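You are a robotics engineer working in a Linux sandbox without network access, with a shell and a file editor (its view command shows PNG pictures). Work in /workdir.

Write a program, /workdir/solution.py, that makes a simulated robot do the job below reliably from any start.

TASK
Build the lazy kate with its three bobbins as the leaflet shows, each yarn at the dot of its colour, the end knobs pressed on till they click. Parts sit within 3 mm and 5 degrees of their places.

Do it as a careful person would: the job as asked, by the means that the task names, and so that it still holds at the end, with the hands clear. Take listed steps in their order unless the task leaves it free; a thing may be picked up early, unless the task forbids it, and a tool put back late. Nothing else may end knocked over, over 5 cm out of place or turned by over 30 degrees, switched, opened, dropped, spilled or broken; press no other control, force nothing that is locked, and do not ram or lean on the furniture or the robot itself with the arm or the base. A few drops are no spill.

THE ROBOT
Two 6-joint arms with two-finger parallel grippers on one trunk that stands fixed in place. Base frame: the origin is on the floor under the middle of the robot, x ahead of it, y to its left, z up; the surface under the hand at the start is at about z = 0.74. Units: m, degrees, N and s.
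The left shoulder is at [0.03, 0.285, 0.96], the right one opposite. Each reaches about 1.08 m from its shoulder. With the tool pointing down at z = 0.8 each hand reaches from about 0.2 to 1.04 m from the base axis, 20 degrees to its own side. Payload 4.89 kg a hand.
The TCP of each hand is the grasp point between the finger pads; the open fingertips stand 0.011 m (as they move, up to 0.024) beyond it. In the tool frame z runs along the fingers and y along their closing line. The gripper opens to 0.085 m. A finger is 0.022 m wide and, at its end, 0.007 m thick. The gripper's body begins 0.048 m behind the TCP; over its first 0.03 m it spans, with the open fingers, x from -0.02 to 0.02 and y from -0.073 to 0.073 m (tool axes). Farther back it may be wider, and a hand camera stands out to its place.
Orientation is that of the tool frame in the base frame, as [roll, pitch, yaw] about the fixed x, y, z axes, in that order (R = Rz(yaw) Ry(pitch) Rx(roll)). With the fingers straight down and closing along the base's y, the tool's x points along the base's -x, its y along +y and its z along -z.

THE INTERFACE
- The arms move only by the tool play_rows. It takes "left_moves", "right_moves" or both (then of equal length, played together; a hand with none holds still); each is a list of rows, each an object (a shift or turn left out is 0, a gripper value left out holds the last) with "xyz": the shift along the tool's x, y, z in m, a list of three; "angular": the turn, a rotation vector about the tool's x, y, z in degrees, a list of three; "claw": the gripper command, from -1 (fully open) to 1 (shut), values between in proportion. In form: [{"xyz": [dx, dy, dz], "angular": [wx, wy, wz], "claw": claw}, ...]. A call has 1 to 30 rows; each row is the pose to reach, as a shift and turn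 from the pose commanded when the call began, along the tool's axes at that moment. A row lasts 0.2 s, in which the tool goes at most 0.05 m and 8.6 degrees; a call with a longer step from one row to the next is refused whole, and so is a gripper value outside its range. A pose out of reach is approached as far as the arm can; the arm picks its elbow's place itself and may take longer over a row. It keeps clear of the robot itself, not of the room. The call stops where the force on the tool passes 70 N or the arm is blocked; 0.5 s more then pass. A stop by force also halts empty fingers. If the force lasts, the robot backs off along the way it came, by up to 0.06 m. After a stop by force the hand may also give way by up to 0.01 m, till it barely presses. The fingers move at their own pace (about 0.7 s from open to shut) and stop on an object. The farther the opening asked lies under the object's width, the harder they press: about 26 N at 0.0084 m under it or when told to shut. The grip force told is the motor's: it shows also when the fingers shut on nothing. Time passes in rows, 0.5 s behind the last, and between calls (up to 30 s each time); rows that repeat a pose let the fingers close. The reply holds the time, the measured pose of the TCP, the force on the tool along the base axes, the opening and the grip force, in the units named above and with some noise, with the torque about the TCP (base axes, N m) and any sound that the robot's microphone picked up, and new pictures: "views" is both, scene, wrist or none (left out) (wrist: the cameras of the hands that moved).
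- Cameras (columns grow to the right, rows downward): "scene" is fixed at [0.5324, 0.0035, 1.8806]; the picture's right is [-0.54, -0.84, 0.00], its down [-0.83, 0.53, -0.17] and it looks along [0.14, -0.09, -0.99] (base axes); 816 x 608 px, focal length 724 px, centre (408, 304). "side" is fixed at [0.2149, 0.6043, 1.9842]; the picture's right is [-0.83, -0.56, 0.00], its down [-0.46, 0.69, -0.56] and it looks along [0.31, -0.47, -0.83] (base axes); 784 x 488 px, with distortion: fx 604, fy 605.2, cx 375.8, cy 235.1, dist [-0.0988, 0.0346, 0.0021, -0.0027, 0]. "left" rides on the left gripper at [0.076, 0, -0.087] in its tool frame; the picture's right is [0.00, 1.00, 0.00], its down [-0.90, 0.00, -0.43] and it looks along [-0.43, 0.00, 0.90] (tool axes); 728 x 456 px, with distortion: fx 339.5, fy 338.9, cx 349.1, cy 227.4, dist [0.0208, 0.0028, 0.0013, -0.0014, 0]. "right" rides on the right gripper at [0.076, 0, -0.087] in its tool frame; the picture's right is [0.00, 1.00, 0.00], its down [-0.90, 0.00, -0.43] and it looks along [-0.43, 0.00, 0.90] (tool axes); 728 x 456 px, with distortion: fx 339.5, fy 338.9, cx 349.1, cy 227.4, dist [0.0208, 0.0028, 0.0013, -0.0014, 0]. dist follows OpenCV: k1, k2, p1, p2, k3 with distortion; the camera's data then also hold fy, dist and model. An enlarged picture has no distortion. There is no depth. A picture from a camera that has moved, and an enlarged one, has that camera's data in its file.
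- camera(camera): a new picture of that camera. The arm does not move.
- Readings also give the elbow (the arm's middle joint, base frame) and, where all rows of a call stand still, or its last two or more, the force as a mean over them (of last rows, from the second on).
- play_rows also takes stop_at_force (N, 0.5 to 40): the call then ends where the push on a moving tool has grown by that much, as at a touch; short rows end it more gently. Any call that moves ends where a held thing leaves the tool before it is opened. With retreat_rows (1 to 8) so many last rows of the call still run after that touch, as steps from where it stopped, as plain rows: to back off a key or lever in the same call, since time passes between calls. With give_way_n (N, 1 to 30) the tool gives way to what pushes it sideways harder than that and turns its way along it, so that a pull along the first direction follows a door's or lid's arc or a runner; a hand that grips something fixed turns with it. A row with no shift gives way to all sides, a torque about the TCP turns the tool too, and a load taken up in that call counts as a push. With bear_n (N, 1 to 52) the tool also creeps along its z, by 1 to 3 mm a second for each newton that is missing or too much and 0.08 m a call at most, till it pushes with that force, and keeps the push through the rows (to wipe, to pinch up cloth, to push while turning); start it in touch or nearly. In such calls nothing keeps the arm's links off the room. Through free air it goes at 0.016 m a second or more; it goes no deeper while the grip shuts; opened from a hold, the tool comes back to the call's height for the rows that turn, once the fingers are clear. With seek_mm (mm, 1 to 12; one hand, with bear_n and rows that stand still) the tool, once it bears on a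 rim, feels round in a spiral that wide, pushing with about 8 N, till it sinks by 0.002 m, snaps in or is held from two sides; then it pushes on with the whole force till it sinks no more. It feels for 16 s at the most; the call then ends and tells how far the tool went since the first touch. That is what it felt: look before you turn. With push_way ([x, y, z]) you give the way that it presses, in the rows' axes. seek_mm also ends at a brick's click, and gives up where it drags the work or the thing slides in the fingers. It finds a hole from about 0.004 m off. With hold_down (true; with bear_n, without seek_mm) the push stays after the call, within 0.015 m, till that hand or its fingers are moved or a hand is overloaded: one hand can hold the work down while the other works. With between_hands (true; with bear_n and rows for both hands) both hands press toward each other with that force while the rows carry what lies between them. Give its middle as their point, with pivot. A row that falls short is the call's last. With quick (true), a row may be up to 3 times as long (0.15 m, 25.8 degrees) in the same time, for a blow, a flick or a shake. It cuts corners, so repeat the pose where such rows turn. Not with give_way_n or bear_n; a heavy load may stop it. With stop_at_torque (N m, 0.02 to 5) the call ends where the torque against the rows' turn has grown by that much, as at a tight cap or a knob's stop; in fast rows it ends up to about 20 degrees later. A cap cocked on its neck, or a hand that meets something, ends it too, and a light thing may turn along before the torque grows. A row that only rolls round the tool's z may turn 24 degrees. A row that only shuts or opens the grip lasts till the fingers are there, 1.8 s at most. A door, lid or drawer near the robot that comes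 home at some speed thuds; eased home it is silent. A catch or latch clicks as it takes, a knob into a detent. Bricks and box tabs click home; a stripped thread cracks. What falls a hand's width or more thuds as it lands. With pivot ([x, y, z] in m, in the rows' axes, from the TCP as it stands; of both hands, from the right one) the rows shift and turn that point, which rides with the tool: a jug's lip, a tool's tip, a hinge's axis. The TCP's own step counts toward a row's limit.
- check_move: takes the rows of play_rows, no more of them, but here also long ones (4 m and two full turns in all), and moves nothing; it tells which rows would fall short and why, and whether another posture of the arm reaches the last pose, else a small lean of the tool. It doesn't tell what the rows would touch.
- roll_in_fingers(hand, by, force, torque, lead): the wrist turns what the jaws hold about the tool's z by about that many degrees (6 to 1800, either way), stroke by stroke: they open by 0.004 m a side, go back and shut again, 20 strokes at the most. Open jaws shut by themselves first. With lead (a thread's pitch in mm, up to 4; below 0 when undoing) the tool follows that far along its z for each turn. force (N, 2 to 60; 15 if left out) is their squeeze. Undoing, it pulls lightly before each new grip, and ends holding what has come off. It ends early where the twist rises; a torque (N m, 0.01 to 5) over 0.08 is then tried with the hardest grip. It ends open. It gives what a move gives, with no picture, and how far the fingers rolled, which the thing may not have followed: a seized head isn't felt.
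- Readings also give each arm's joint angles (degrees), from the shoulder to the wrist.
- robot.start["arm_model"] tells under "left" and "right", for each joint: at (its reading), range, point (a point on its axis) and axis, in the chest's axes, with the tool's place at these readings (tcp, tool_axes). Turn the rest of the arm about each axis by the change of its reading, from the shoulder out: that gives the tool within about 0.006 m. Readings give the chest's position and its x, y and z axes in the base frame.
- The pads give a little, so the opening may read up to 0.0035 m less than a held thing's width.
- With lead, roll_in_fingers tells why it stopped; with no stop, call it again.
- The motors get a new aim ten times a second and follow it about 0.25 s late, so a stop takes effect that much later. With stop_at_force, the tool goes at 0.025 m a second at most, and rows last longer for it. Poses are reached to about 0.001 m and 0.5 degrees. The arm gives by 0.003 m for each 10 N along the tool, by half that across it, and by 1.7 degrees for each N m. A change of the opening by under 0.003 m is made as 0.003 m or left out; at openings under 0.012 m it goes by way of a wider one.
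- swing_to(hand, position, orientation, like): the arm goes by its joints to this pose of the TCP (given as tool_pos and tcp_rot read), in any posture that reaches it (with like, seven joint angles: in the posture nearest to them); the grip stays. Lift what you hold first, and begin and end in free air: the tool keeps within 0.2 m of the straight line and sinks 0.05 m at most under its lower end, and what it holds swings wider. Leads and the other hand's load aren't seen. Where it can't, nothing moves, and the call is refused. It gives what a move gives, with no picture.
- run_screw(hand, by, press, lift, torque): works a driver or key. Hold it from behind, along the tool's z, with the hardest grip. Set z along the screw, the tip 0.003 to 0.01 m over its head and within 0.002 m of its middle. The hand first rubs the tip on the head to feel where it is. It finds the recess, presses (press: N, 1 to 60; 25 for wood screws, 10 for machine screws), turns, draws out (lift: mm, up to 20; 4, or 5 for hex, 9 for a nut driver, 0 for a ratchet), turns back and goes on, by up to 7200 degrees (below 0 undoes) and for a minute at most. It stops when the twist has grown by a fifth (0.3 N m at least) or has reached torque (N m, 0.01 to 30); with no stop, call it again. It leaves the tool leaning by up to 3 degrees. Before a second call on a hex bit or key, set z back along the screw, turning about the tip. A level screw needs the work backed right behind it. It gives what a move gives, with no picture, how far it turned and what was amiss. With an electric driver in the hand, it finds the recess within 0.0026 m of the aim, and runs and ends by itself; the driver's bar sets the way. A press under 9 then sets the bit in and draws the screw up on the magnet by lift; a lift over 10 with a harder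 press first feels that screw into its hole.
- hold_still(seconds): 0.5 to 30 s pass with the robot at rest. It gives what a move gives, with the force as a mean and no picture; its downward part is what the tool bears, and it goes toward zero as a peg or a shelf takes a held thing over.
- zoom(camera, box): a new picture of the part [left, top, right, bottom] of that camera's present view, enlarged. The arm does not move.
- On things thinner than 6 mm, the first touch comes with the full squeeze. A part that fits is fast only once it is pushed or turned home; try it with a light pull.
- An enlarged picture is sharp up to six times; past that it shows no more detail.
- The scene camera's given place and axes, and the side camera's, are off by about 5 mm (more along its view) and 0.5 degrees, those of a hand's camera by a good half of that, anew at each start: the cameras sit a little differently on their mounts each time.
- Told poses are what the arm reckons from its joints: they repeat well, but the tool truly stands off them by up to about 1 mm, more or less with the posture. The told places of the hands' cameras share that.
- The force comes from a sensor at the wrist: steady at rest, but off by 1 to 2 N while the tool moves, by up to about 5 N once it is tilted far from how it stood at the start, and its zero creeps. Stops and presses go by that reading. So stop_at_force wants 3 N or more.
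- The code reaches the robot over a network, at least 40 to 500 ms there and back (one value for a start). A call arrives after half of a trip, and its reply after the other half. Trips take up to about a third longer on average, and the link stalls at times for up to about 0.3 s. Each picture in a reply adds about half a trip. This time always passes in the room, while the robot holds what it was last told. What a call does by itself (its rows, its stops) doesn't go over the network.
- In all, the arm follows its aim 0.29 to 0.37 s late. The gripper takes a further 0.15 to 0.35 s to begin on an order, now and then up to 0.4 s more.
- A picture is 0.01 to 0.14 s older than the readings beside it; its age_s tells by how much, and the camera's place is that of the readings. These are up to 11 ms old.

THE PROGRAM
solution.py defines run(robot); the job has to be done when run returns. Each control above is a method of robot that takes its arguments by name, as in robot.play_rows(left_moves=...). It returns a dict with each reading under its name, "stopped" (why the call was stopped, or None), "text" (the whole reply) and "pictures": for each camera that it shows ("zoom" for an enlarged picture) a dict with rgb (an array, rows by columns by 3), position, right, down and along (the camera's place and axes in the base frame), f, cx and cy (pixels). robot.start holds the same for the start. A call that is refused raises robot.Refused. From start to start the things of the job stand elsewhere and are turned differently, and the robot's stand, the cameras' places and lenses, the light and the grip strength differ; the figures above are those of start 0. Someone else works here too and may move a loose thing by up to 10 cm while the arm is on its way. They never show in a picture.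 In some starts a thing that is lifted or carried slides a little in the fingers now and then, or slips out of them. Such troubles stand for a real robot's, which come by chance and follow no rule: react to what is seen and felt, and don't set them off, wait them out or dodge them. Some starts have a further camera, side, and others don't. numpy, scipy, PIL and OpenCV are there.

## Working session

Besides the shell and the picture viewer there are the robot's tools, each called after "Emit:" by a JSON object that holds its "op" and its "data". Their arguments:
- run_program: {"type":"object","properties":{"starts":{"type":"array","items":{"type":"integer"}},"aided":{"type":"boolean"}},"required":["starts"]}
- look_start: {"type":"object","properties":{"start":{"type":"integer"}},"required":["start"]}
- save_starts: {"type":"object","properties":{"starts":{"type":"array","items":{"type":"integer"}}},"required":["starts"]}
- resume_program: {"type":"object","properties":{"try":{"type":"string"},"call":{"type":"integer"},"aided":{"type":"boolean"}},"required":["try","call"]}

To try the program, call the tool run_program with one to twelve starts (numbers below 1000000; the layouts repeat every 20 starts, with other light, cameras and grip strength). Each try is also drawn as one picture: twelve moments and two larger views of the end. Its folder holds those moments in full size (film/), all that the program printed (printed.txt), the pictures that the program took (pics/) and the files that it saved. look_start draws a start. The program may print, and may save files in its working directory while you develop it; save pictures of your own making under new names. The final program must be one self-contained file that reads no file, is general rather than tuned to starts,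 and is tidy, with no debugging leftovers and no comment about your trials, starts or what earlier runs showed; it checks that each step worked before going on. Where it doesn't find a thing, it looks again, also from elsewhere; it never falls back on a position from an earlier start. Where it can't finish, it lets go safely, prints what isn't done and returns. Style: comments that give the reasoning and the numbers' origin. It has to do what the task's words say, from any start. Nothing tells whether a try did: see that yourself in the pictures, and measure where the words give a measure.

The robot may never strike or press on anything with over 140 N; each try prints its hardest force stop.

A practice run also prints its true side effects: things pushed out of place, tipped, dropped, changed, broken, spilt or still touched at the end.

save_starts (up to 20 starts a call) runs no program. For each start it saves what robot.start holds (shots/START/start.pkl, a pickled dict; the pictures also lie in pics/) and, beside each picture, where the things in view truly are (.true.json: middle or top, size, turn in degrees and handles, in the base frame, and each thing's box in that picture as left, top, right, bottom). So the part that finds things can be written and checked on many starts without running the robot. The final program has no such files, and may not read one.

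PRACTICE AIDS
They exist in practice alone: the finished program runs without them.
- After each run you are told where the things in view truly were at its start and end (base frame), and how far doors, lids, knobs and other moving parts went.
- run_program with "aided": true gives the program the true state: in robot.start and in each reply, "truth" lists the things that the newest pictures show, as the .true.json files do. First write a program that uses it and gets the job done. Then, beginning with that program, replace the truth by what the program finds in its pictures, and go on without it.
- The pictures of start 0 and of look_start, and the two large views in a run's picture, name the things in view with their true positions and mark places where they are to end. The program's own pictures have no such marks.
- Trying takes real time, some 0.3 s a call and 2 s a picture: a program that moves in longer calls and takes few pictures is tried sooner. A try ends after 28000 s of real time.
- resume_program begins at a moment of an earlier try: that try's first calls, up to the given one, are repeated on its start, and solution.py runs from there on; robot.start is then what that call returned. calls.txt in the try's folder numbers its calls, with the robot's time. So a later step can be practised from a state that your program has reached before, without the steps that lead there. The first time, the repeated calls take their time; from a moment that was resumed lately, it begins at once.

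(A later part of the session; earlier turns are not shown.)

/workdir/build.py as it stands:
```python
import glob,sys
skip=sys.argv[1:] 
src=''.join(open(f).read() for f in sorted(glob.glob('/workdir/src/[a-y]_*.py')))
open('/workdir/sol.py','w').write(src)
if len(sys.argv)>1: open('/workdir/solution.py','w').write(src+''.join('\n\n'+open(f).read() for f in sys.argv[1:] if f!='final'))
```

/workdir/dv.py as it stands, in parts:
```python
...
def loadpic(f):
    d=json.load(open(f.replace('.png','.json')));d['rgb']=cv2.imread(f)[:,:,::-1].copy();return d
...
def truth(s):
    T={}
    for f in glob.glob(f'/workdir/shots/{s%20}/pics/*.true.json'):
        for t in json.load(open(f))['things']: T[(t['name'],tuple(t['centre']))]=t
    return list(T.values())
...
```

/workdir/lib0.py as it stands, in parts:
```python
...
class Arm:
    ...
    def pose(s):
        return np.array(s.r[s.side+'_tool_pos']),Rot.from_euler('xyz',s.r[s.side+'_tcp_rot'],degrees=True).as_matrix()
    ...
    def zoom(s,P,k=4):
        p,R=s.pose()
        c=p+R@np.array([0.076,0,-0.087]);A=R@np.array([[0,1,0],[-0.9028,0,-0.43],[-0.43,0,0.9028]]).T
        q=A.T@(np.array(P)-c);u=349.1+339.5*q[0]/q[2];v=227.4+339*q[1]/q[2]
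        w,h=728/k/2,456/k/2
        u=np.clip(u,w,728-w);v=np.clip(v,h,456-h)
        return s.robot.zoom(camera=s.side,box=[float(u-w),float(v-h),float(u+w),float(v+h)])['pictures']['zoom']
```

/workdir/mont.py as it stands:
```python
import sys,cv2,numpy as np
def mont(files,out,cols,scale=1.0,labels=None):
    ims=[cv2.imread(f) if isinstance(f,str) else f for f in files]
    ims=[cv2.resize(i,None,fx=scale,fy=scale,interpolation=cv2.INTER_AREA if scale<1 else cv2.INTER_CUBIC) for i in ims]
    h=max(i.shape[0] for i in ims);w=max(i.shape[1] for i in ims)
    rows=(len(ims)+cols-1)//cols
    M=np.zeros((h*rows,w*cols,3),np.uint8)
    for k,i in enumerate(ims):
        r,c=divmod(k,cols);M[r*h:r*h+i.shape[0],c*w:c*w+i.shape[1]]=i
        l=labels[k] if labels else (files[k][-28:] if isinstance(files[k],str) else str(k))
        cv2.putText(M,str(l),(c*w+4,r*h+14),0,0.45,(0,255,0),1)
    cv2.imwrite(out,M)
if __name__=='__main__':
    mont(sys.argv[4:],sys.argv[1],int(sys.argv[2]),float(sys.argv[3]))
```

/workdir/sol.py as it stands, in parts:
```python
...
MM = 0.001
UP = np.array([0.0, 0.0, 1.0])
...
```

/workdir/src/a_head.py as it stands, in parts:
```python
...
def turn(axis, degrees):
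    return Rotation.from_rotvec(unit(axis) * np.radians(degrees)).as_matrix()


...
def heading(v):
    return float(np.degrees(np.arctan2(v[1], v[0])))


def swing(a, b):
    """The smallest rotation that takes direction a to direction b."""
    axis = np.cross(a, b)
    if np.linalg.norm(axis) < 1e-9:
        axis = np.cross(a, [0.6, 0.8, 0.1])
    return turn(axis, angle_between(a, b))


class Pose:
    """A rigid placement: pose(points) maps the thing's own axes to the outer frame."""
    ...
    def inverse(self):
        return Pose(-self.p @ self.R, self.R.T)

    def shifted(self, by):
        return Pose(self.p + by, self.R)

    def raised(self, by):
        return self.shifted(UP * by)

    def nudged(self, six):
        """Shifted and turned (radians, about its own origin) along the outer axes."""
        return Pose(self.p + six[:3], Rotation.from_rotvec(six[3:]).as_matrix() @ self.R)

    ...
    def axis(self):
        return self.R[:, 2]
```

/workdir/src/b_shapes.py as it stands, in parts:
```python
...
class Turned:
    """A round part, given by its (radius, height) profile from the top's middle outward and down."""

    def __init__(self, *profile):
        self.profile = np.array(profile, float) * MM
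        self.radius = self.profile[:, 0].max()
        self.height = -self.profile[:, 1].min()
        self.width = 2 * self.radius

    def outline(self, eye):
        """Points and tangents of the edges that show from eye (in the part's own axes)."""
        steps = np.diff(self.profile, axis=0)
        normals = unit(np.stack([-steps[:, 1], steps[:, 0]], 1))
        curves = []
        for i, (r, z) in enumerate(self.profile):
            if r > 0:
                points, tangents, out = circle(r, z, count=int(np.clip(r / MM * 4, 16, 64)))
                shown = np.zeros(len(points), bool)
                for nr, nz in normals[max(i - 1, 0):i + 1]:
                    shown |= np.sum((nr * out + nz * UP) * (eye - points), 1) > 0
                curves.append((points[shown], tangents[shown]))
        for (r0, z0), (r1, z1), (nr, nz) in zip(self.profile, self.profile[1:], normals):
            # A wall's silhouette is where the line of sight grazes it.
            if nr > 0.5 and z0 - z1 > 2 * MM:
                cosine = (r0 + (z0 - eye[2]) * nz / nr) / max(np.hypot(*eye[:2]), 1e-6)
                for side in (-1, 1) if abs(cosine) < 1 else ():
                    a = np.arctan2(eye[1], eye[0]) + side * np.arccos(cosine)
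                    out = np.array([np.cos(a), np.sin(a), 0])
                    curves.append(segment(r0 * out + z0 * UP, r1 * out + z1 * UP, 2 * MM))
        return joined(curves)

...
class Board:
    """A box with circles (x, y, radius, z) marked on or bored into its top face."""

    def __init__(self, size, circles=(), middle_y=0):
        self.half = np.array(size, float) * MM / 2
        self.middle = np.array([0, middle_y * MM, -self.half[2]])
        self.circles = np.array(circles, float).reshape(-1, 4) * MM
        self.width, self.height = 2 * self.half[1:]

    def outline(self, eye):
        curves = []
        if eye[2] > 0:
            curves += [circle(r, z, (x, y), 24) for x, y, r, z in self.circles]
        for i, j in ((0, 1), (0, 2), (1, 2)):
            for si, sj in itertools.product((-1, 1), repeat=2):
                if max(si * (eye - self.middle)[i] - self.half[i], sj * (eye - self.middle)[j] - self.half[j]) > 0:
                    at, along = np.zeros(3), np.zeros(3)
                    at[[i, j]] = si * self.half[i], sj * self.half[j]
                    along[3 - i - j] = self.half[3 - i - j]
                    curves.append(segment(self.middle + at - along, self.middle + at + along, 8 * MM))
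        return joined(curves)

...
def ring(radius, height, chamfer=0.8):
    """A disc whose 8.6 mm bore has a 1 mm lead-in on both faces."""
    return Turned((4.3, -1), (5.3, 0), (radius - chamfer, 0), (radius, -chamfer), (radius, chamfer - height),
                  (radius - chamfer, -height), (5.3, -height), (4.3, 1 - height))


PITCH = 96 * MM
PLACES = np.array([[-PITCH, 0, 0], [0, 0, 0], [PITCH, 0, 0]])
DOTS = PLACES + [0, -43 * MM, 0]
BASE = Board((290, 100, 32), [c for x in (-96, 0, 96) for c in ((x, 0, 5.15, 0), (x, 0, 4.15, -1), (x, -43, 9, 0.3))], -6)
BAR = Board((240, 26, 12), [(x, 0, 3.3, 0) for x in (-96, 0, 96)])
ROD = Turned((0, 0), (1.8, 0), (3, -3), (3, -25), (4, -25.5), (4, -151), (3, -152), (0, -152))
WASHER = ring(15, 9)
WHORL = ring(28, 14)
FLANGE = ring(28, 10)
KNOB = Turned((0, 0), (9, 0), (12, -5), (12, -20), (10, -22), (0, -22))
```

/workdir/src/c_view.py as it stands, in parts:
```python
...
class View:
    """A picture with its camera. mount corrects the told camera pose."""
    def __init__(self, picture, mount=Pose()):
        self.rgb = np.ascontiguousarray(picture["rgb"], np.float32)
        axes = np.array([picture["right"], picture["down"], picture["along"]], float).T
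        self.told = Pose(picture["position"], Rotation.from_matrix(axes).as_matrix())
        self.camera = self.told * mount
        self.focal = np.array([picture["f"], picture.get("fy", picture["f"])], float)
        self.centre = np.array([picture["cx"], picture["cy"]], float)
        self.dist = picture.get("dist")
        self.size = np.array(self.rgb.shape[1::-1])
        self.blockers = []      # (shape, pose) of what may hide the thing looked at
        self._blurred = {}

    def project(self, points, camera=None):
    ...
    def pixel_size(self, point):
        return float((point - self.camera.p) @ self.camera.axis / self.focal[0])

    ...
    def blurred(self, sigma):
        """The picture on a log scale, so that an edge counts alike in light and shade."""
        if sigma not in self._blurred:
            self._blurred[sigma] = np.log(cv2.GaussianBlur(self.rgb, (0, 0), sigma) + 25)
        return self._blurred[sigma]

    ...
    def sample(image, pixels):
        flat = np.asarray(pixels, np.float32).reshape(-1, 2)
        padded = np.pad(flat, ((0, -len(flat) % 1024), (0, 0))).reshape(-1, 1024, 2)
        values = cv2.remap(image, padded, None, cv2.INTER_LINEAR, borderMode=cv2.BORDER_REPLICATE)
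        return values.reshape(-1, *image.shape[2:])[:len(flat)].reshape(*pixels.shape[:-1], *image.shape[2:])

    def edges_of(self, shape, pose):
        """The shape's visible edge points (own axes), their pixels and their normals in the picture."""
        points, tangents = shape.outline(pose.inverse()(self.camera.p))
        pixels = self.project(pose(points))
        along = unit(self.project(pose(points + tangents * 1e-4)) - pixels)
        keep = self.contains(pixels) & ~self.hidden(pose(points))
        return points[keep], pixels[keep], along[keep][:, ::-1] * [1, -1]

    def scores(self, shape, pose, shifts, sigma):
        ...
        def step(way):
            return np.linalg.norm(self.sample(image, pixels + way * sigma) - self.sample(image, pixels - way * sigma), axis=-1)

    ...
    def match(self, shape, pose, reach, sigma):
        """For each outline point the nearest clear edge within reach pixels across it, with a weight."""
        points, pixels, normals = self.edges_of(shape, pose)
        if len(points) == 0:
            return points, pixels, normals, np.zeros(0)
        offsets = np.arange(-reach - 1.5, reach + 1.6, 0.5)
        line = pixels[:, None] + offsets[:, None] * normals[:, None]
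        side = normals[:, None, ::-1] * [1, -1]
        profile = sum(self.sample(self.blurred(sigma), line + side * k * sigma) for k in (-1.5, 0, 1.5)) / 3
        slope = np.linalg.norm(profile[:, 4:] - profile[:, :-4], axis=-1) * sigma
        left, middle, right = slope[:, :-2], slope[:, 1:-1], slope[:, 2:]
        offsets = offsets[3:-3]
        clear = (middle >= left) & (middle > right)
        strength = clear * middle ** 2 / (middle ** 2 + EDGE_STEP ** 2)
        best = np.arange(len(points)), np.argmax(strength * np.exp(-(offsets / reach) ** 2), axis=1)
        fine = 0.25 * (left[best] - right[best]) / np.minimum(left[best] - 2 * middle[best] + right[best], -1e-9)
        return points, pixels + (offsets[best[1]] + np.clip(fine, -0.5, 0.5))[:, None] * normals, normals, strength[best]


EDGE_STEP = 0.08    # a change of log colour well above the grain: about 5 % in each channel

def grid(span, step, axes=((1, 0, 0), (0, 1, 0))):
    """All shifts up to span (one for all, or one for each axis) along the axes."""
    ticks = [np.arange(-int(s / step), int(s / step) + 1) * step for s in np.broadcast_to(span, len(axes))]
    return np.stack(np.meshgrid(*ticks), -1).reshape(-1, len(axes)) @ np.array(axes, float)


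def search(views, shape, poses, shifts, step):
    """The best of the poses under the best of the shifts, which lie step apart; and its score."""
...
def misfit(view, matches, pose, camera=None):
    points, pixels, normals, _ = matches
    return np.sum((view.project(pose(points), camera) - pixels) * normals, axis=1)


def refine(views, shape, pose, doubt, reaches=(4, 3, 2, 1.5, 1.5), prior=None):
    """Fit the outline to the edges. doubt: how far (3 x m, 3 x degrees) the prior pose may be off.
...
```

```bash
cd /workdir; python - <<'E'
import re
p='src/c_view.py';s=open(p).read()
s=s.replace('''self.centre = np.array([picture["cx"], picture["cy"]], float)''','''self.centre = np.array([picture["cx"], picture["cy"]], float) - 0.5     # told from the first pixel's corner''')
s=s.replace('''        """The picture on a log scale, so that an edge counts alike in light and shade."""
''','''        """The smoothed picture, lifted a little so that grain in the dark is no large relative change."""
''').replace("np.log(cv2.GaussianBlur(self.rgb, (0, 0), sigma) + 25)","cv2.GaussianBlur(self.rgb, (0, 0), sigma) + 25")
s=s.replace('''            return np.linalg.norm(self.sample(image, pixels + way * sigma) - self.sample(image, pixels - way * sigma), axis=-1)''','''            return np.linalg.norm(np.log(self.sample(image, pixels + way * sigma) / self.sample(image, pixels - way * sigma)), axis=-1)''')
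s=s.replace('''        slope = np.linalg.norm(profile[:, 4:]''','''        profile /= profile.mean(axis=1, keepdims=True)      # an edge counts alike in light and shade
        slope = np.linalg.norm(profile[:, 4:]''')
s=s.replace("shape.outline(pose.inverse()(self.camera.p))","shape.outline(pose.inverse()(self.camera.p), self.pixel_size(pose.p) < FINE_PIXEL)")
s=s.replace("EDGE_STEP = 0.08    # a change of log colour well above the grain: about 5 % in each channel","EDGE_STEP = 0.08        # a relative change of colour well above the grain: about 5 % in each channel\nFINE_PIXEL = 0.22 * MM  # with pixels under this, both edges of a 0.8 mm chamfer show apart")
open(p,'w').write(s)
p='src/b_shapes.py';s=open(p).read()
s=s.replace('''    def outline(self, eye):
        """Points and tangents of the edges that show from eye (in the part's own axes)."""''','''    def outline(self, eye, fine):
        """Points and tangents of the edges that show from eye (in the part's own axes)."""''')
s=s.replace('''        for i, (r, z) in enumerate(self.profile):
            if r > 0:''','''        for i, (r, z) in enumerate(self.profile):
            if r > 0 and (fine or i not in self.faint):''')
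s=s.replace('''    def __init__(self, *profile):
''','''    def __init__(self, *profile, faint=()):
        self.faint = faint      # corners of the profile that only a close look tells from their neighbours
''')
s=s.replace('''(5.3, -height), (4.3, 1 - height))''','''(5.3, -height), (4.3, 1 - height), faint=(1, 2, 5, 6))''')
s=s.replace('''    def outline(self, eye):
        curves = []''','''    def outline(self, eye, fine):
        curves = []''')
s=s.replace("[0, -43 * MM, 0]","[0, -42.5 * MM, 0]").replace("((x, 0, 5.15, 0), (x, 0, 4.15, -1), (x, -43, 9, 0.3))","((x, 0, 4.15, -1), (x, -42.5, 9, 0.2))")
open(p,'w').write(s)
E
cat > src/e_hand.py <<'E'


# ------------------------------------------------------------------ moving

CAMERA_AT = np.array([0.076, 0, -0.087])    # the hand camera in the tool frame
FULL_OPEN = 0.085


def pointing_down(yaw):
    """Fingers down; at yaw 0 they close along y and the camera is on the robot's side."""
    return turn(UP, yaw) @ np.diag([-1.0, 1.0, -1.0])


def tip_reach(opening):
    """How far the fingertips stand beyond the TCP: they ride on 57 mm links, 11 mm out when open, 24 when shut."""
    return 0.024 - 0.057 + np.sqrt(0.057 ** 2 - (opening / 2 - 0.006) ** 2)


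FINGER = Board((22, 14, 40))


class Hand:
    def __init__(self, robot, side):
        self.robot, self.side = robot, side
        self.outward = 1 if side == "left" else -1
        self.mount = Pose()
        self.read(robot.start)
        self.aim = self.pose        # the commanded pose, from which rows are reckoned

    def read(self, reply):
        self.reply = reply
        self.pose = Pose(reply[self.side + "_tool_pos"],
                         Rotation.from_euler("xyz", reply[self.side + "_tcp_rot"], degrees=True).as_matrix())
        self.opening = reply[self.side + "_width"]
        self.force = np.array(reply.get(self.side + "_mean force", reply[self.side + "_force"]), float)

    def rows_to(self, targets, step, rest=0):
        """Poses at most step and 8 degrees apart that lead from the aim through the targets."""
        poses, last = [], self.aim
        for target in targets:
            six = np.r_[target.p - last.p, Rotation.from_matrix(target.R @ last.R.T).as_rotvec()]
            count = int(np.ceil(max(np.linalg.norm(six[:3]) / step, np.degrees(np.linalg.norm(six[3:])) / 8, 1e-6)))
            poses += [last.nudged(six * k / count) for k in range(1, count + 1)]
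            last = target
        return poses + [last] * rest

    def row(self, pose):
        relative = self.aim.inverse() * pose
        return {"xyz": relative.p.tolist(), "angular": Rotation.from_matrix(relative.R).as_rotvec(degrees=True).tolist()}

    def move(self, *targets, opening=None, step=0.04, rest=0, **options):
        """Go through the targets. Returns why the arm stopped early, or None."""
        poses = self.rows_to(targets, step, rest)
        for first in range(0, len(poses), 30):
            part = poses[first:first + 30]
            rows = [self.row(pose) for pose in part]
            if opening is not None:
                rows[0]["claw"] = float(np.clip(1 - 2 * opening / FULL_OPEN, -1, 1))
            self.read(self.robot.play_rows(**{self.side + "_moves": rows}, **options))
            LOG(self, part[-1], options)
            self.aim = part[-1]
            if self.reply["stopped"] or "bear_n" in options:
                self.aim = self.pose
                return self.reply["stopped"]
        return None

    def grip(self, opening):
        self.move(opening=opening, rest=2)

    def settle(self, target, within=0.3 * MM):
        """Joint friction leaves the tool up to a millimetre off its aim; steer that out by the readings."""
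        for _ in range(4):
            error = np.r_[target.p - self.pose.p, Rotation.from_matrix(target.R @ self.pose.R.T).as_rotvec()]
            if np.linalg.norm(error[:2]) < within and abs(error[2]) < 3 * within and np.linalg.norm(error[3:]) < np.radians(0.4):
                break
            self.move(self.aim.nudged(0.8 * error), rest=1)

    def fingers(self):
        reach = tip_reach(self.opening)
        return [(FINGER, self.pose * Pose([0, side * (self.opening / 2 + 0.007), reach])) for side in (-1, 1)]

    def look(self, point=None, radius=None):
        """A picture: the whole view, or enlarged round a ball about point."""
        if point is None:
            picture = self.robot.camera(camera=self.side)["pictures"][self.side]
        else:
            start = View(self.robot.start["pictures"][self.side])
            tool = Pose(self.robot.start[self.side + "_tool_pos"],
                        Rotation.from_euler("xyz", self.robot.start[self.side + "_tcp_rot"], degrees=True).as_matrix())
            start.camera = self.pose * tool.inverse() * start.told * self.mount
            picture = self.robot.zoom(camera=self.side, box=zoom_box(start, point, radius))["pictures"]["zoom"]
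        view = View(picture, self.mount)
        view.blockers = self.fingers()
        return view


def zoom_box(view, point, radius):
    """The part of the view that holds a ball about point, at most six times enlarged."""
    pixels = view.project(point + radius * np.vstack([view.camera.R.T, -view.camera.R.T]))
    half = view.size * np.clip(np.max(np.ptp(pixels, axis=0) / view.size), 1 / 6, 0.98) / 2
    middle = np.clip((pixels.min(0) + pixels.max(0)) / 2, half, view.size - half)
    return [float(v) for v in (*(middle - half), *(middle + half))]


def camera_on(point, R, distance, off=17):
    """The tool pose of orientation R whose camera sees point from distance, off degrees from the tool's z."""
    ray = np.array([-np.sin(np.radians(off)), 0, np.cos(np.radians(off))])
    return Pose(point - R @ (CAMERA_AT + distance * ray), R)
E
cat > src/z_log.py <<'E'
import sys
def LOG(h,target,options):
    r=h.reply;extra=[l for l in r['text'].split('\n') if not l.startswith(('left','right','chest','time'))]
    print(' ',h.side[0],r['time'],np.round(target.p,4),'e',np.round((h.pose.p-target.p)*1000,1),'F',h.force.round(1),'w',h.opening,r[h.side+'_gripper_force'],options or '',r['stopped'] or '',extra or '')
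E
cat > x1.py <<'E'
np.set_printoptions(precision=4,suppress=True,linewidth=200)
def calibrate(h,base):
    views=[];ms=[]
    for yaw,tilt,dist,off in((0,0,0.34,17),(-70,0,0.28,17),(0,20,0.28,10),(70,0,0.28,17),(0,-20,0.28,22)):
        h.move(camera_on(base.p,pointing_down(yaw)@turn([0,1,0],tilt),dist,off),rest=1)
        v=h.look(base.p,0.11);views.append(v)
        p,sc=search([v],BASE,[base],grid(0.008,0.001),0.001)
        p,sh=refine([v],BASE,p,[.005,.005,.005,.5,.5,1]);ms.append(v.match(BASE,p,1.5,0.7))
    def unpack(x): return Pose().nudged(x[:6]),base.nudged(np.r_[x[6:9],0,0,x[9]])
    def res(x):
        m,b=unpack(x);return np.concatenate([misfit(v,k,b,v.told*m)*np.sqrt(k[3]) for v,k in zip(views,ms)])
    r=least_squares(res,np.zeros(10),loss='soft_l1',f_scale=0.2,x_scale=1e-3)
    print('cal',r.x[:3]*1000,np.degrees(r.x[3:6]),r.x[6:9]*1000,np.median(abs(r.fun)))
    h.mount,b=unpack(r.x);return b
def show(t,p): print(t,p.p,'lean deg',np.degrees(p.axis[:2]).round(2))
def run(robot):
    L,R=Hand(robot,'left'),Hand(robot,'right')
    T=robot.start['truth']
    t=[t for t in T if 'base' in t['name']][0];Q=turn(UP,t['yaw']);base=Pose(np.r_[t['centre'][:2],0.772]+Q@[0,0.006,0],Q)
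    R.move(Pose([0.33,-0.55,1.12],pointing_down(0)))
    base=calibrate(L,base)
    rods=sorted([t for t in T if 'rod' in t['name']],key=lambda t:t['centre'][0])
    for k,t in enumerate(rods):
        rod=Pose(np.r_[t['centre'][:2],0.898]);vs=[]
        for yaw in(40,-40):
            L.move(camera_on(rod.p-[0,0,0.03],pointing_down(yaw),0.19,25),rest=1);vs.append(L.look(rod.p-[0,0,0.05],0.05))
        poses=[Pose(rod.p+[a,b,0],swing(UP,[a,b,0.15])) for a in(-.004,-.002,0,.002,.004) for b in(-.004,-.002,0,.002,.004)]
        rod,sc=search(vs,ROD,poses,grid(0.002,0.0005),0.0005)
        rod,sh=refine(vs,ROD,rod,[.003,.003,.003,2,2,0]);show(('rod',sc,sh),rod)
        Rm=swing(UP,rod.axis)@pointing_down(8)
        g=Pose(rod([0,0,-0.037]),Rm)
        L.move(g.raised(0.075),opening=0.03);L.move(g.raised(0.01));L.move(g,step=0.005);L.settle(g);L.grip(0)
        held=L.pose.inverse()*rod
        L.move(Pose(g.p+rod.axis*0.04,Rm),step=0.01)
        hole=base(PLACES[k])
        tgt=Pose(hole+[0,0,0.152+0.01])*Pose((0,0,0),pointing_down(8)@held.R)*held.inverse()
        L.move(tgt.raised(0.003),rest=1)
        v=L.look(L.pose(held([0,0,-0.09])),0.05)
        p,sh=refine([v],ROD,L.pose*held,[.002,.002,.002,2,2,0],(16,12,8,4,3,2,1.5));print('held before',held.p*1000,np.degrees(held.axis));held=L.pose.inverse()*p;print('held',sh,held.p*1000,np.degrees(held.axis))
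        v=L.look(hole,0.02)
        Rm=swing(pointing_down(8)@held.axis,UP)@pointing_down(8)
        tgt=Pose(hole+[0,0,0.152]-Rm@held.p,Rm)
        L.move(tgt.raised(0.003));L.settle(tgt.raised(0.003))
        for d in (0.004,0.008,0.016,0.022,0.03):
            if L.move(Pose(L.aim.p*[1,1,0]+[0,0,tgt.p[2]-d],L.aim.R),step=0.002,stop_at_force=12):break
        print('depth',(tgt.p[2]-L.pose.p[2])*1000)
        L.move(rest=2)
        L.grip(0.03);L.move(L.aim.raised(0.09))
        vs=[];rod=Pose(hole+[0,0,0.127])
        for yaw in(40,-40):
            L.move(camera_on(rod.p-[0,0,0.03],pointing_down(yaw),0.19,25),rest=1);vs.append(L.look(rod.p-[0,0,0.05],0.05))
        poses=[Pose(rod.p+[a,b,0],swing(UP,[a,b,0.15])) for a in(-.004,-.002,0,.002,.004) for b in(-.004,-.002,0,.002,.004)]
        rod,sc=search(vs,ROD,poses,grid((0.001,0.001,0.006),0.0005,np.eye(3)),0.0005)
        rod,sh=refine(vs,ROD,rod,[.003,.003,.003,2,2,0]);show(('placed rod',sc,sh,(rod.p-hole)*1000),rod)
        L.move(L.aim.raised(0.02))
E
python build.py src/z_log.py x1.py; python t_cal.py | tail -20
```

```text
11 right mount [ 1.3 -0.3 -2.7] [ 0.24 -0.1  -0.13] base [ 0.1  -0.22  0.79] rms 0.33 zoom-wide [ 0.71 -0.23 -1.  ] 0.7 0.3
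13 left mount [ 0.2  2.1 -2.2] [-0.36 -0.12 -0.61] base [-0.39  0.23  1.06] rms 0.21 zoom-wide [ 0.23 -0.09 -0.44] 0.88 0.3
13 right mount [-0.1  0.5  3. ] [-0.12  0.3  -0.19] base [-0.14 -0.07  1.28] rms 0.22 zoom-wide [ 0.05 -0.01 -0.2 ] 0.86 0.3
17 left mount [-0.4  1.6 -5.2] [-0.45 -0.34  0.19] base [0.06 0.38 0.29] rms 0.28 zoom-wide [ 0.49 -0.31 -0.66] 0.83 0.3
17 right mount [-2.1  0.3  0.2] [ 0.1  -0.22  0.41] base [-1.34 -0.14  0.83] rms 0.29 zoom-wide [ 0.37 -0.5  -0.58] 0.85 0.3
19 left mount [ 1.9 -0.6 -7.1] [ 0.04 -0.34  0.13] base [0.44 1.14 0.67] rms 0.26 zoom-wide [ 0.31 -0.12 -0.26] 0.86 0.3
19 right mount [-0.4  0.8 -7. ] [ 0.34 -0.39  0.5 ] base [-0.69  0.07  1.07] rms 0.24 zoom-wide [ 0.25 -0.13 -0.36] 0.77 0.3
('e', 0, -1, -1) 3 [ 0.    0.   -0.38] -0.14
('e', 0, -1, 1) 63 [0.   0.   0.44] 0.39
('e', 0, 1, 1) 40 [0.   0.   0.47] 0.37
('e', 1, -1, -1) 205 [0.   0.   0.06] 0.01
('e', 1, -1, 1) 655 [0.   0.   0.06] 0.09
('e', 1, 1, -1) 118 [ 0.    0.   -0.01] -0.03
('e', 1, 1, 1) 623 [0.   0.   0.04] 0.04
(np.float64(-0.096), np.float64(-0.0425), np.float64(0.009000000000000001)) 484 [0.04 0.03 0.  ] 0.0
(np.float64(-0.096), np.float64(0.0), np.float64(0.00415)) 478 [ 0.01 -0.02 -0.13] -0.13
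(np.float64(0.0), np.float64(-0.0425), np.float64(0.009000000000000001)) 576 [-0.    0.05  0.13] 0.13
(np.float64(0.0), np.float64(0.0), np.float64(0.00415)) 576 [ 0.02 -0.01 -0.06] -0.06
(np.float64(0.096), np.float64(-0.0425), np.float64(0.009000000000000001)) 361 [-0.04  0.03  0.06] 0.05
(np.float64(0.096), np.float64(0.0), np.float64(0.00415)) 415 [-0.06 -0.04 -0.11] -0.11
```

Emit:
{"op": "run_program", "data": {"starts": [0], "aided": true}}

```text
start 0: the program ran to its end; ended at 180 s after 110 calls; force stops 0; side effects: none; picture: runs/005_start0/film.png
truly, at the start (base frame, m): lazy kate base middle [0.648, -0.033, 0.756], turned -127.0 degrees; steel rod middle [0.648, 0.243, 0.822], turned -98.0 degrees; brake washer middle [0.67, 0.291, 0.772], turned -98.0 degrees; grooved whorl middle [0.618, -0.289, 0.759], turned -87.0 degrees; wound core middle [0.796, -0.367, 0.787], turned -87.0 degrees; bobbin flange middle [0.693, -0.262, 0.757], turned -12.0 degrees; steel rod middle [0.703, 0.235, 0.822], turned -98.0 degrees; brake washer middle [0.739, 0.282, 0.772], turned -98.0 degrees; grooved whorl middle [0.622, -0.376, 0.759], turned -87.0 degrees; wound core middle [0.864, -0.439, 0.775], turned 108.0 degrees; bobbin flange middle [0.712, -0.358, 0.757], turned 138.0 degrees; steel rod middle [0.757, 0.228, 0.822], turned -98.0 degrees; brake washer middle [0.809, 0.272, 0.772], turned -98.0 degrees; grooved whorl middle [0.627, -0.463, 0.759], turned -87.0 degrees; wound core middle [0.769, -0.256, 0.787], turned -138.0 degrees; bobbin flange middle [0.702, -0.474, 0.757], turned -77.0 degrees
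truly, at the end (base frame, m): lazy kate base middle [0.648, -0.033, 0.756], turned -127.0 degrees; steel rod middle [0.71, 0.04, 0.827], turned -97.0 degrees; brake washer middle [0.67, 0.291, 0.772], turned -98.0 degrees; grooved whorl middle [0.618, -0.289, 0.759], turned -87.0 degrees; wound core middle [0.796, -0.367, 0.787], turned -87.0 degrees; bobbin flange middle [0.693, -0.262, 0.757], turned -12.0 degrees; steel rod middle [0.653, -0.036, 0.827], turned -97.0 degrees; brake washer middle [0.739, 0.282, 0.772], turned -98.0 degrees; grooved whorl middle [0.622, -0.376, 0.759], turned -87.0 degrees; wound core middle [0.864, -0.439, 0.775], turned 108.0 degrees; bobbin flange middle [0.712, -0.358, 0.757], turned 138.0 degrees; steel rod middle [0.596, -0.112, 0.827], turned -97.0 degrees; brake washer middle [0.809, 0.272, 0.772], turned -98.0 degrees; grooved whorl middle [0.627, -0.463, 0.759], turned -87.0 degrees; wound core middle [0.769, -0.256, 0.787], turned -138.0 degrees; bobbin flange middle [0.702, -0.474, 0.757], turned -77.0 degrees
07] e [ 0.3 -0.2 -0.1] F [-0.1 -0.9 -1.1] w 0.03 0.0   
  l 145.4 [0.7567 0.2268 0.8607] e [ 0.3 -0.2 -0.2] F [-0.4 -0.6 -0.8] w 0.0081 25.7   
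  l 147.3 [0.7572 0.2264 0.9012] e [ 0.5 -0.3  0.4] F [-0.7  0.1 -0.8] w 0.0081 25.8   
  l 150.4 [ 0.5948 -0.1135  0.9   ] e [-2.1 -0.4 -0.4] F [-0.5 -0.1 -0.2] w 0.0081 25.7   
held before [ -0.198   -0.049  -37.6808] [ -0.0056   0.1666 -57.2955]
held 0.8725535273551941 [ -0.0767  -0.6433 -38.0348] [  0.1246  -0.0632 -57.2956]
  l 152.7 [ 0.5948 -0.1129  0.8896] e [-1.4  0.4 -0.5] F [-0.1 -0.7 -0.1] w 0.0081 25.7   
  l 154.1 [ 0.5959 -0.1133  0.8901] e [-1.5  0.1  0.1] F [-0.1 -0.4 -0.8] w 0.0081 25.7   
  l 155.4 [ 0.5962 -0.1131  0.8896] e [-1.2  1.1 -0.6] F [ 0.3 -0.2 -1.1] w 0.0081 26.1   
  l 156.8 [ 0.596  -0.1138  0.8901] e [-1.  -0.1 -0.3] F [ 0.1 -0.1 -1.2] w 0.0081 26.1   
  l 158.2 [ 0.5958 -0.1131  0.89  ] e [-1.7  0.1 -0.2] F [ 0.  -0.7 -1. ] w 0.0081 26.0   
  l 159.9 [ 0.5958 -0.1131  0.8826] e [-1.3  1.  -0.3] F [-0.6  0.2 -0.5] w 0.0081 25.8 {'stop_at_force': 12}  
  l 161.5 [ 0.5958 -0.1131  0.8786] e [-1.1  0.5 -0. ] F [ 0.4  1.9 -0.7] w 0.0081 26.1 {'stop_at_force': 12}  
  l 163.5 [ 0.5958 -0.1131  0.8706] e [-1.5  0.3 -0.4] F [0.6 1.3 0.3] w 0.0081 26.0 {'stop_at_force': 12}  
  l 165.3 [ 0.5958 -0.1131  0.8646] e [-1.5  0.6  1.1] F [0.6 1.  2.9] w 0.0081 25.5 {'stop_at_force': 12}  
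  l 167.3 [ 0.5958 -0.1131  0.8566] e [-0.6  0.6  8.4] F [0.3 1.2 0.2] w 0.0081 25.6 {'stop_at_force': 12} stopped in row 5 (left hand): the force on the tool changed by as much as was asked; the commanded pose now lies on the row's line, as far along as the tool got ["stopped in row 5 (left hand): the force on the tool changed by as much as was asked; the commanded pose now lies on the row's line, as far along as the tool got"]
depth 21.64203858760194
  l 168.7 [ 0.5952 -0.1125  0.865 ] e [0.  0.  0.1] F [ 0.4  1.  -0.9] w 0.0081 26.1   
  l 170.5 [ 0.5952 -0.1125  0.865 ] e [-0.2 -0.4  0.3] F [-0.3  0.4  0.1] w 0.03 0.1   
  l 172.0 [ 0.5952 -0.1125  0.955 ] e [-0.7  0.1  0.3] F [-0.7 -0.1 -0.3] w 0.03 0.1   
  l 174.0 [ 0.5917 -0.1163  0.9549] e [-0.4 -0.6  0.3] F [-0.4  0.1  0.1] w 0.03 0.0   
  l 177.8 [ 0.5917 -0.1108  0.9549] e [ 0.1 -0.1  0.5] F [-0.5 -0.1  0.1] w 0.03 0.0   
('placed rod', 0.4787256121635437, 0.7184977531433105, array([  1.1252,   0.2518, 131.0911])) [ 0.5961 -0.1133  0.9038] lean deg [-0.01 -0.07]
  l 180.0 [ 0.5917 -0.1108  0.9749] e [ 0.3 -0.   0.3] F [-0.6  0.2 -0.7] w 0.03 0.0
```

```bash
cd /workdir; cut -c1-150 runs/005_start0/printed.txt | head -75 | grep -v "w 0.0852" | grep -E "cal|rod|held|depth|stop_at"; cd runs/005_start0/pics; F=$(ls *_zoom.png); python ../../../mont.py ../../../v/a.png 3 0.8 $(echo $F | cut -d' ' -f6-11)
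```

```text
cal [-0.4184  2.346  -0.9134] [ 0.189  -0.0669 -0.095 ] [ 0.2561 -0.4328  0.6772] 0.3570346099437406
('rod', 0.4281875491142273, 0.6846452355384827) [0.6479 0.2418 0.8988] lean deg [-0.03 -0.02]
held before [ -0.3449  -0.8943 -37.2328] [ -0.171   -0.1194 -57.2954]
held 0.7650102972984314 [ -1.1993  -1.6107 -38.0711] [ -1.9394  -0.4134 -57.2615]
  l 54.8 [0.7116 0.0398 0.8826] e [-0.4  1.  -1.1] F [0.  0.3 0. ] w 0.0081 25.6 {'stop_at_force': 12}  
  l 56.4 [0.7116 0.0398 0.8786] e [-0.5  1.2 -0.4] F [-0.1  0.  -0.6] w 0.0081 26.3 {'stop_at_force': 12}  
  l 58.3 [0.7116 0.0398 0.8706] e [-0.5  0.8 -0.5] F [-0.9  0.  -0.4] w 0.0081 25.6 {'stop_at_force': 12}  
  l 60.1 [0.7116 0.0398 0.8646] e [-0.4  0.7  2.1] F [-1.2 -0.2  5.6] w 0.0081 25.8 {'stop_at_force': 12}  
  l 62.1 [0.7116 0.0398 0.8566] e [1.  0.5 9.4] F [-0.7 -0.3 -0.3] w 0.0081 25.5 {'stop_at_force': 12} stopped in row 5 (left hand): the force on the 
depth 20.57672729258242
('placed rod', 0.4190625548362732, 0.6434105038642883, array([ -0.8984,  -0.9087, 131.7893])) [0.7102 0.0385 0.9045] lean deg [-0.01 -0.09]
('rod', 0.46885666251182556, 0.691925048828125) [0.7029 0.2343 0.8977] lean deg [-0.   -0.02]
held before [ -0.3672   0.1804 -36.0478] [  0.2071   0.284  -57.2947]
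held 0.8024380803108215 [ -0.8295  -1.0326 -36.7698] [ -0.017    0.034  -57.2958]
  l 108.9 [ 0.653  -0.0372  0.8839] e [-0.9  1.5  0.9] F [ 0.5 -0.3 -0.3] w 0.0081 25.6 {'stop_at_force': 12}  
  l 110.4 [ 0.653  -0.0372  0.8799] e [-0.9  1.1  0.2] F [-0.4 -0.1  0.1] w 0.0081 25.6 {'stop_at_force': 12}  
  l 112.3 [ 0.653  -0.0372  0.8719] e [-1.   1.2  0.1] F [-0.1  0.2 -0.9] w 0.0081 26.4 {'stop_at_force': 12}  
  l 114.1 [ 0.653  -0.0372  0.8659] e [-0.7  1.3  0.7] F [-0.9 -0.3 -0.3] w 0.0081 26.0 {'stop_at_force': 12}  
  l 116.1 [ 0.653  -0.0372  0.8579] e [-0.   1.   8.6] F [-0.5  0.3  0.7] w 0.0081 25.9 {'stop_at_force': 12} stopped in row 5 (left hand): the force 
depth 21.40784861067879
('placed rod', 0.4619755744934082, 0.6782597303390503, array([  0.058 ,  -0.1578, 130.8025])) [ 0.6531 -0.0372  0.9035] lean deg [-0.07 -0.05]
```

View /workdir/v/a.png

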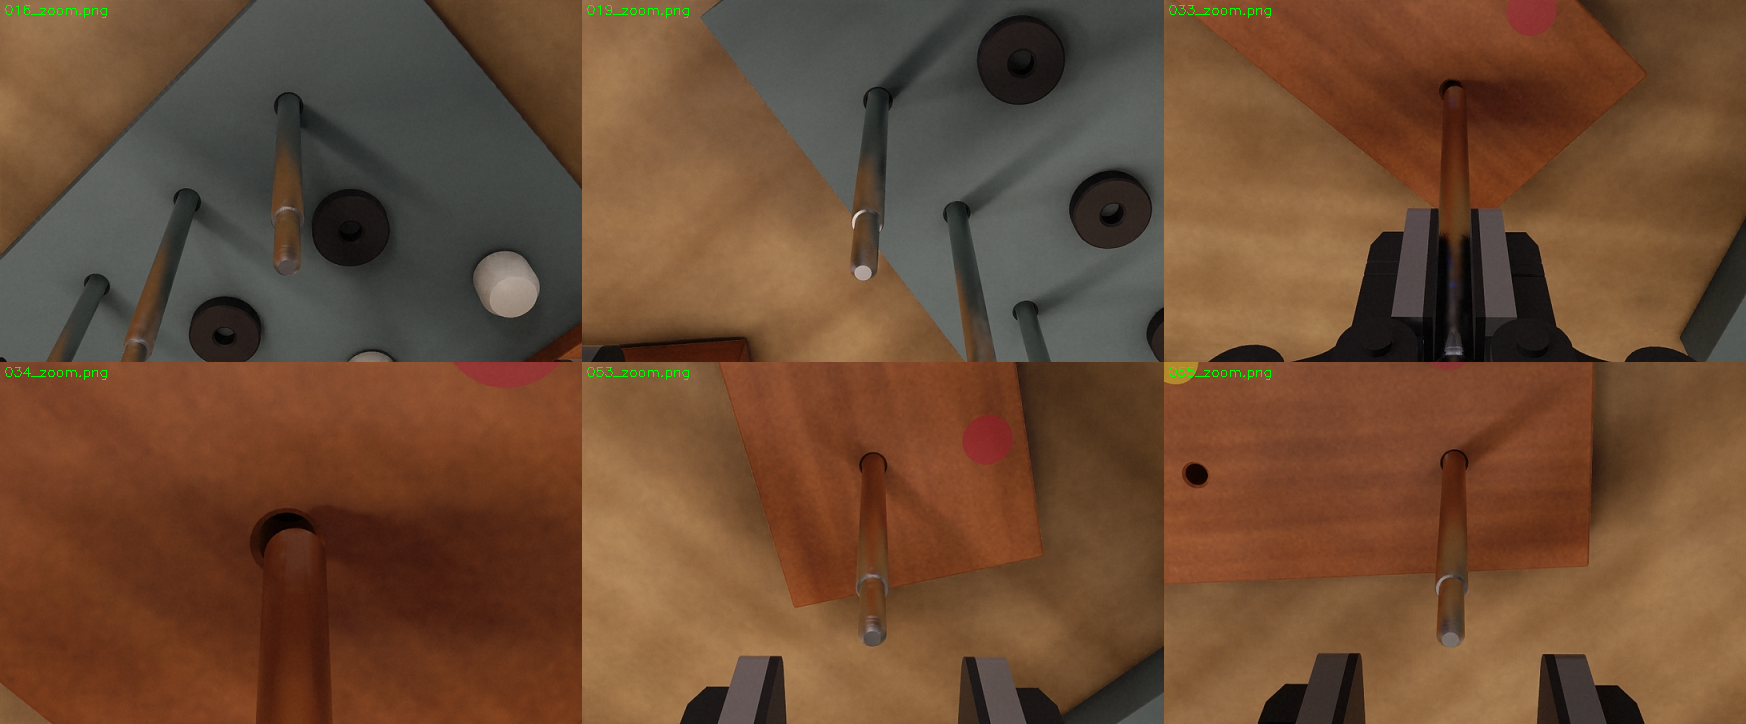

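```bash
cd /workdir
cat > t_dim.py <<'E'
from dv import *
from sol import *
def run(views,base,shape):
    ms=[]
    for v in views:
        p,sc=search([v],shape,[base],grid(0.008,0.001),0.001)
        p,sh=refine([v],shape,p,[.005,.005,.005,.5,.5,1]);ms.append(v.match(shape,p,2,0.7))
    def warp(P,d):
        P=P.copy();edge=(abs(abs(P[:,0])-shape.half[0])<1e-6)|(abs(abs(P[:,1]-shape.middle[1])-shape.half[1])<1e-6)
        c=~edge;k=np.round(P[:,0]/PITCH);dot=c&(P[:,1]<-0.02)
        ex=abs(abs(P[:,0])-shape.half[0])<1e-6;top=P[:,2]>-1e-6
        P[c,0]+=k[c]*d[0];P[dot,1]+=d[1];P[dot,2]+=d[5]
        P[ex,0]+=np.sign(P[ex,0])*d[2]
        P[edge&~ex&(P[:,1]>0),1]+=d[3];P[edge&~ex&(P[:,1]<0),1]+=d[4];P[edge&top,2]+=d[6]
        return P
    def res(x):
        m,b=Pose().nudged(x[:6]),base.nudged(np.r_[x[6:9],0,0,x[9]])
        return np.concatenate([misfit(v,(warp(k[0],x[10:]),)+k[1:],b,v.told*m)*np.sqrt(k[3]) for v,k in zip(views,ms)])
    r=least_squares(res,np.zeros(17),loss='soft_l1',f_scale=0.2,x_scale=1e-3)
    return np.r_[r.x[10:]*1000,r.x[8]*1000,r.x[2]*1000,np.median(abs(r.fun))]
out=[]
for s in (0,1,2,3,4,6,7,8,9,11,13,17,19):
    t=[t for t in truth(s) if 'base' in t['name']][0]
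    R=turn(UP,t['yaw']);base=Pose(np.r_[t['centre'][:2],0.772]+R@[0,0.006,0],R)
    for side in('left','right') if s else ('left',):
        F=sorted(glob.glob(f'runs/004_start{s}/pics/*_{side}.png'))[1:7] if s else sorted(glob.glob('runs/005_start0/pics/*zoom.png'))[:5]
        out.append(run([View(loadpic(f)) for f in F],base,BASE))
out=np.array(out);print('pitch doty endx side+ side- dotz edgez basez mountz res');print(out[0].round(2));print(np.median(out,0).round(2));print(out.std(0).round(2))
E
python t_dim.py; sed -i 's/PITCH = 96/PITCH = 95/; s/(-96, 0, 96)/(-95, 0, 95)/g; s/-42.5/-42/g' src/b_shapes.py; python build.py; python t_dim.py
```

```text
pitch doty endx side+ side- dotz edgez basez mountz res
[-0.98  0.47 -0.68 -0.46  0.33  0.51  0.16 -0.41  2.56  0.29]
[-0.93  0.35 -0.44 -0.43  0.44 -0.19 -0.4   0.45  1.79  0.2 ]
[0.22 0.19 0.36 0.13 0.17 0.21 0.34 0.42 3.87 0.03]
pitch doty endx side+ side- dotz edgez basez mountz res
[ 0.09 -0.07 -0.09 -0.06  0.05  0.42 -0.14 -0.18  2.15  0.27]
[ 0.01 -0.14 -0.34 -0.38  0.41 -0.2  -0.43  0.47  1.39  0.2 ]
[0.23 0.18 0.37 0.15 0.16 0.19 0.25 0.43 3.75 0.03]
```

```bash
cd /workdir; python - <<'E'
p='src/b_shapes.py';s=open(p).read()
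s=s.replace('''    def __init__(self, size, circles=(), middle_y=0):
''','''    def __init__(self, size, circles=(), middle_y=0, bevel=0):
        self.corner = (np.array(size, float) - bevel) * MM / 2      # an edge shows along the middle of its bevel
''')
s=s.replace("at[[i, j]] = si * self.half[i], sj * self.half[j]","at[[i, j]] = si * self.corner[i], sj * self.corner[j]").replace("along[3 - i - j] = self.half[3 - i - j]","along[3 - i - j] = self.corner[3 - i - j]")
s=s.replace("(x, -42, 9, 0.2))], -6)","(x, -42.1, 9, 0.1))], -6, 0.8)").replace("[0, -42 * MM, 0]","[0, -42.1 * MM, 0]")
s=s.replace("for x in (-95, 0, 95)])","for x in (-95, 0, 95)], bevel=0.8)")
s+='''CORE = Turned((4.1, -1), (5.5, -1), (15.5, -1), (20.5, -2), (20.5, -68), (15.5, -70))


def rod_top(length):
    """The part of a standing rod that shows above what is stacked on it."""
    return Turned((0, 0), (1.8, 0), (3, -3), *([(3, -25), (4, -25.5), (4, -length / MM)] if length > 26 * MM else [(3, -length / MM)]))
'''
open(p,'w').write(s)
s=open('x1.py').read()
s=s[:s.index('def run')]+'''
def where(h,shape,guess,yaw,r,span=0.008):
    vs=[]
    for dist,off in((0.23,3),(0.19,25)):
        h.move(camera_on(guess.p,pointing_down(yaw),dist,off),rest=1);vs.append(h.look(guess.p,r))
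    p,sc=search(vs,shape,[guess],grid((span,span,0.003),0.001,np.eye(3)),0.001)
    p,sh=refine(vs,shape,p,[.003,.003,.003,1,1,2]);show(('found',round(sc,2),round(sh,2)),p);return p
def run(robot):
    L,R=Hand(robot,'left'),Hand(robot,'right')
    T=robot.start['truth']
    t=[t for t in T if 'base' in t['name']][0];Q=turn(UP,t['yaw']);base0=Pose(np.r_[t['centre'][:2],0.772]+Q@[0,0.006,0],Q)
    park=lambda h:h.move(Pose(h.aim.p*[1,1,0]+[0,0,1.05],h.aim.R),Pose([0.33,0.55*h.outward,1.12],pointing_down(0)))
    park(L);R.base=calibrate(R,base0);park(R);L.base=calibrate(L,base0)
    def get(n): return sorted([t for t in T if n in t['name']],key=lambda t:t['centre'][0])
    def pick(h,shape,p,yaw,tip_z):
        w=shape.width;Rm=pointing_down(yaw)
        g=Pose(p.p*[1,1,0]+[0,0,tip_z+tip_reach(w)],Rm)
        h.move(g.raised(p.p[2]-tip_z+0.01),opening=min(w+0.016,0.085));h.move(g,step=0.005,stop_at_force=10);h.settle(g,0.0005);h.grip(0)
        return h.pose.inverse()*p
    def inhand(h,shape,held,r):
        v=h.look(h.pose(held.p),r);g=h.pose*held
        p,sc=search([v],shape,[g],grid(0.002,0.0004,np.eye(3)),0.0004)
        p,sh=refine([v],shape,p,[.002,.002,.002,2,2,2]);n=h.pose.inverse()*p
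        print('held',round(sc,2),round(sh,2),held.p*1000,n.p*1000,np.degrees(n.axis[:2]));return n
    def tip(h,k,exposed):
        g=Pose(h.base(PLACES[k])+[0,0,0.131]);v=h.look(g.p-[0,0,0.015],0.03);s=rod_top(exposed)
        p,sc=search([v],s,[g],grid(0.003,0.0003),0.0003)
        p,sh=refine([v],s,p,[.002,.002,.0003,.5,.5,0]);print('tip',round(sc,2),round(sh,2),(p.p-g.p)*1000);return p.p
    for k,t in enumerate(get('rod')):
        rod=where(L,rod_top(0.128),Pose(np.r_[t['centre'][:2],0.898]),8,0.06,0.002)
        held=pick(L,ROD,rod,8,rod.p[2]-0.061)
        L.move(L.aim.raised(0.04),step=0.01)
        tgt=Pose(L.base(PLACES[k])+[0,0,0.152]-pointing_down(8)@held.p,pointing_down(8))
        L.move(tgt.raised(0.015),rest=1)
        v=L.look(L.pose(held([0,0,-0.11])),0.04)
        p,sh=refine([v],ROD,L.pose*held,[.001,.001,.001,1,1,0],(16,12,8,4,3,2,1.5));held=L.pose.inverse()*p;print('held',sh,held.p*1000,np.degrees(held.axis))
        tgt=Pose(L.base(PLACES[k])-pointing_down(8)@held([0,0,-0.152]),pointing_down(8))
        L.move(tgt.raised(0.003));L.settle(tgt.raised(0.003))
        L.move(L.aim.raised(-0.04),step=0.004,stop_at_force=25);print('depth',(tgt.p[2]-L.pose.p[2])*1000)
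        L.grip(0.03);L.move(L.aim.raised(0.09))
    level=0
    for h,n,shape in((L,'washer',WASHER),(R,'whorl',WHORL),(R,'core',CORE),(R,'flange',FLANGE)):
        if n=='whorl':park(L)
        things=get(n)
        if n=='core':things=[things[1],things[2],things[0]]
        for k,t in enumerate(things):
            print('==',n,k)
            h.move(Pose(h.aim.p*[1,1,0]+[0,0,1.0],h.aim.R),Pose(np.r_[t['centre'][:2],1.0],pointing_down(0)))
            p=where(h,shape,Pose(np.r_[t['centre'][:2],t['foot_top_z'][1]]),0,0.04)
            deep=0.025 if n=='core' else shape.height-0.002
            held=pick(h,shape,p,0,p.p[2]-deep)
            top=h.base(PLACES[k])+[0,0,0.131];Rm=pointing_down(0)
            over=lambda held,top:Pose(top-Rm@held([0,0,-shape.height]),Rm)
            stage=over(held,top).shifted([0.035,0,0.03])
            h.move(Pose(h.aim.p*[1,1,0]+[0,0,stage.p[2]],Rm),stage,rest=1)
            held=inhand(h,shape,held,0.035);top=tip(h,k,0.131-level)
            tgt=over(held,top);h.move(tgt.raised(0.015),tgt.raised(0.003));h.settle(tgt.raised(0.003))
            d=min(0.131-level+0.002,0.044+(tgt.p[2]-top[2]))
            h.move(h.aim.raised(-0.003-d),step=0.005,stop_at_force=8);print('depth',(tgt.p[2]-h.pose.p[2])*1000,'left to fall',(0.131-level-tgt.p[2]+h.pose.p[2])*1000)
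            h.grip(min(shape.width+0.016,0.085));h.move(Pose(h.aim.p*[1,1,0]+[0,0,0.96],Rm),rest=1);h.look(top-[0,0,0.131-level],0.06)
        level+=shape.height
    park(R);h=L;print('== bar')
    L.move(Pose([0.74,0.39,1.05],pointing_down(0)))
    p=where(L,BAR,Pose([0.745,0.396,0.780],turn(UP,-8)),-8,0.13)
    held=pick(L,BAR,p,heading(p.R[:,0]),0.770)
    yaw=heading(L.base.R[:,0])+180;Rm=pointing_down(yaw);top=L.base.p+[0,0,0.131]
    stage=Pose(top-Rm@held([0,0,-0.012]),Rm).raised(0.03)
    L.move(Pose(L.aim.p*[1,1,0]+[0,0,1.0],L.aim.R),stage.raised(0.02),stage,rest=1)
    L.look();held=inhand(L,BAR,held,0.13)
    want=Pose(top+[0,0,0.012],turn(UP,yaw));tgt=want*held.inverse()
    L.move(tgt.raised(0.003));L.settle(tgt.raised(0.003));L.look()
    L.move(L.aim.raised(-0.035),step=0.004,stop_at_force=8);print('depth',(tgt.p[2]-L.pose.p[2])*1000)
    L.grip(0.045);L.move(L.aim.raised(0.08),rest=1);L.look()
    for k in range(3):
        print('== knob')
        g=np.array([0.717,0.3446,0.790])+(k-1)*0.07*np.array([np.cos(np.radians(-8)),np.sin(np.radians(-8)),0])
        L.move(Pose(g*[1,1,0]+[0,0,1.0],pointing_down(0)))
        p=where(L,KNOB,Pose(g),0,0.03)
        held=pick(L,KNOB,p,0,0.772);Rm=pointing_down(0);top=L.base(PLACES[k])+[0,0,0.131]
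        over=lambda held,top:Pose(top-Rm@held([0,0,-KNOB.height]),Rm)
        stage=over(held,top).shifted([0.035,0,0.03])
        h.move(Pose(h.aim.p*[1,1,0]+[0,0,stage.p[2]],Rm),stage,rest=1)
        held=inhand(h,KNOB,held,0.025);top=tip(h,k,0.013)
        tgt=over(held,top);h.move(tgt.raised(0.015),tgt.raised(0.003));h.settle(tgt.raised(0.003))
        for f in(5,12,25,35):
            h.move(h.aim.raised(-0.03),step=0.004,stop_at_force=f);print('depth',f,(tgt.p[2]-h.pose.p[2])*1000)
        h.grip(0.04);h.move(h.aim.raised(0.06),rest=1);h.look(top,0.03)
    L.move(camera_on(L.base.p+[0,0,0.1],pointing_down(-37)@turn([0,1,0],-45),0.25,25),rest=1);L.look(L.base.p+[0,0,0.07],0.1);L.look(L.base.p+[0,0,0.115],0.02);L.look(L.base.p+[0,0,0.015],0.02)
    park(L)
'''
open('x2.py','w').write(s)
s=open('src/z_log.py').read().replace("r['stopped'] or '',extra or ''","(r['stopped'] or '')[:90],[e for e in extra if e!=r['stopped']] or ''")
open('src/z_log.py','w').write(s)
E
python build.py src/z_log.py x2.py
```

```text
(no output)
```

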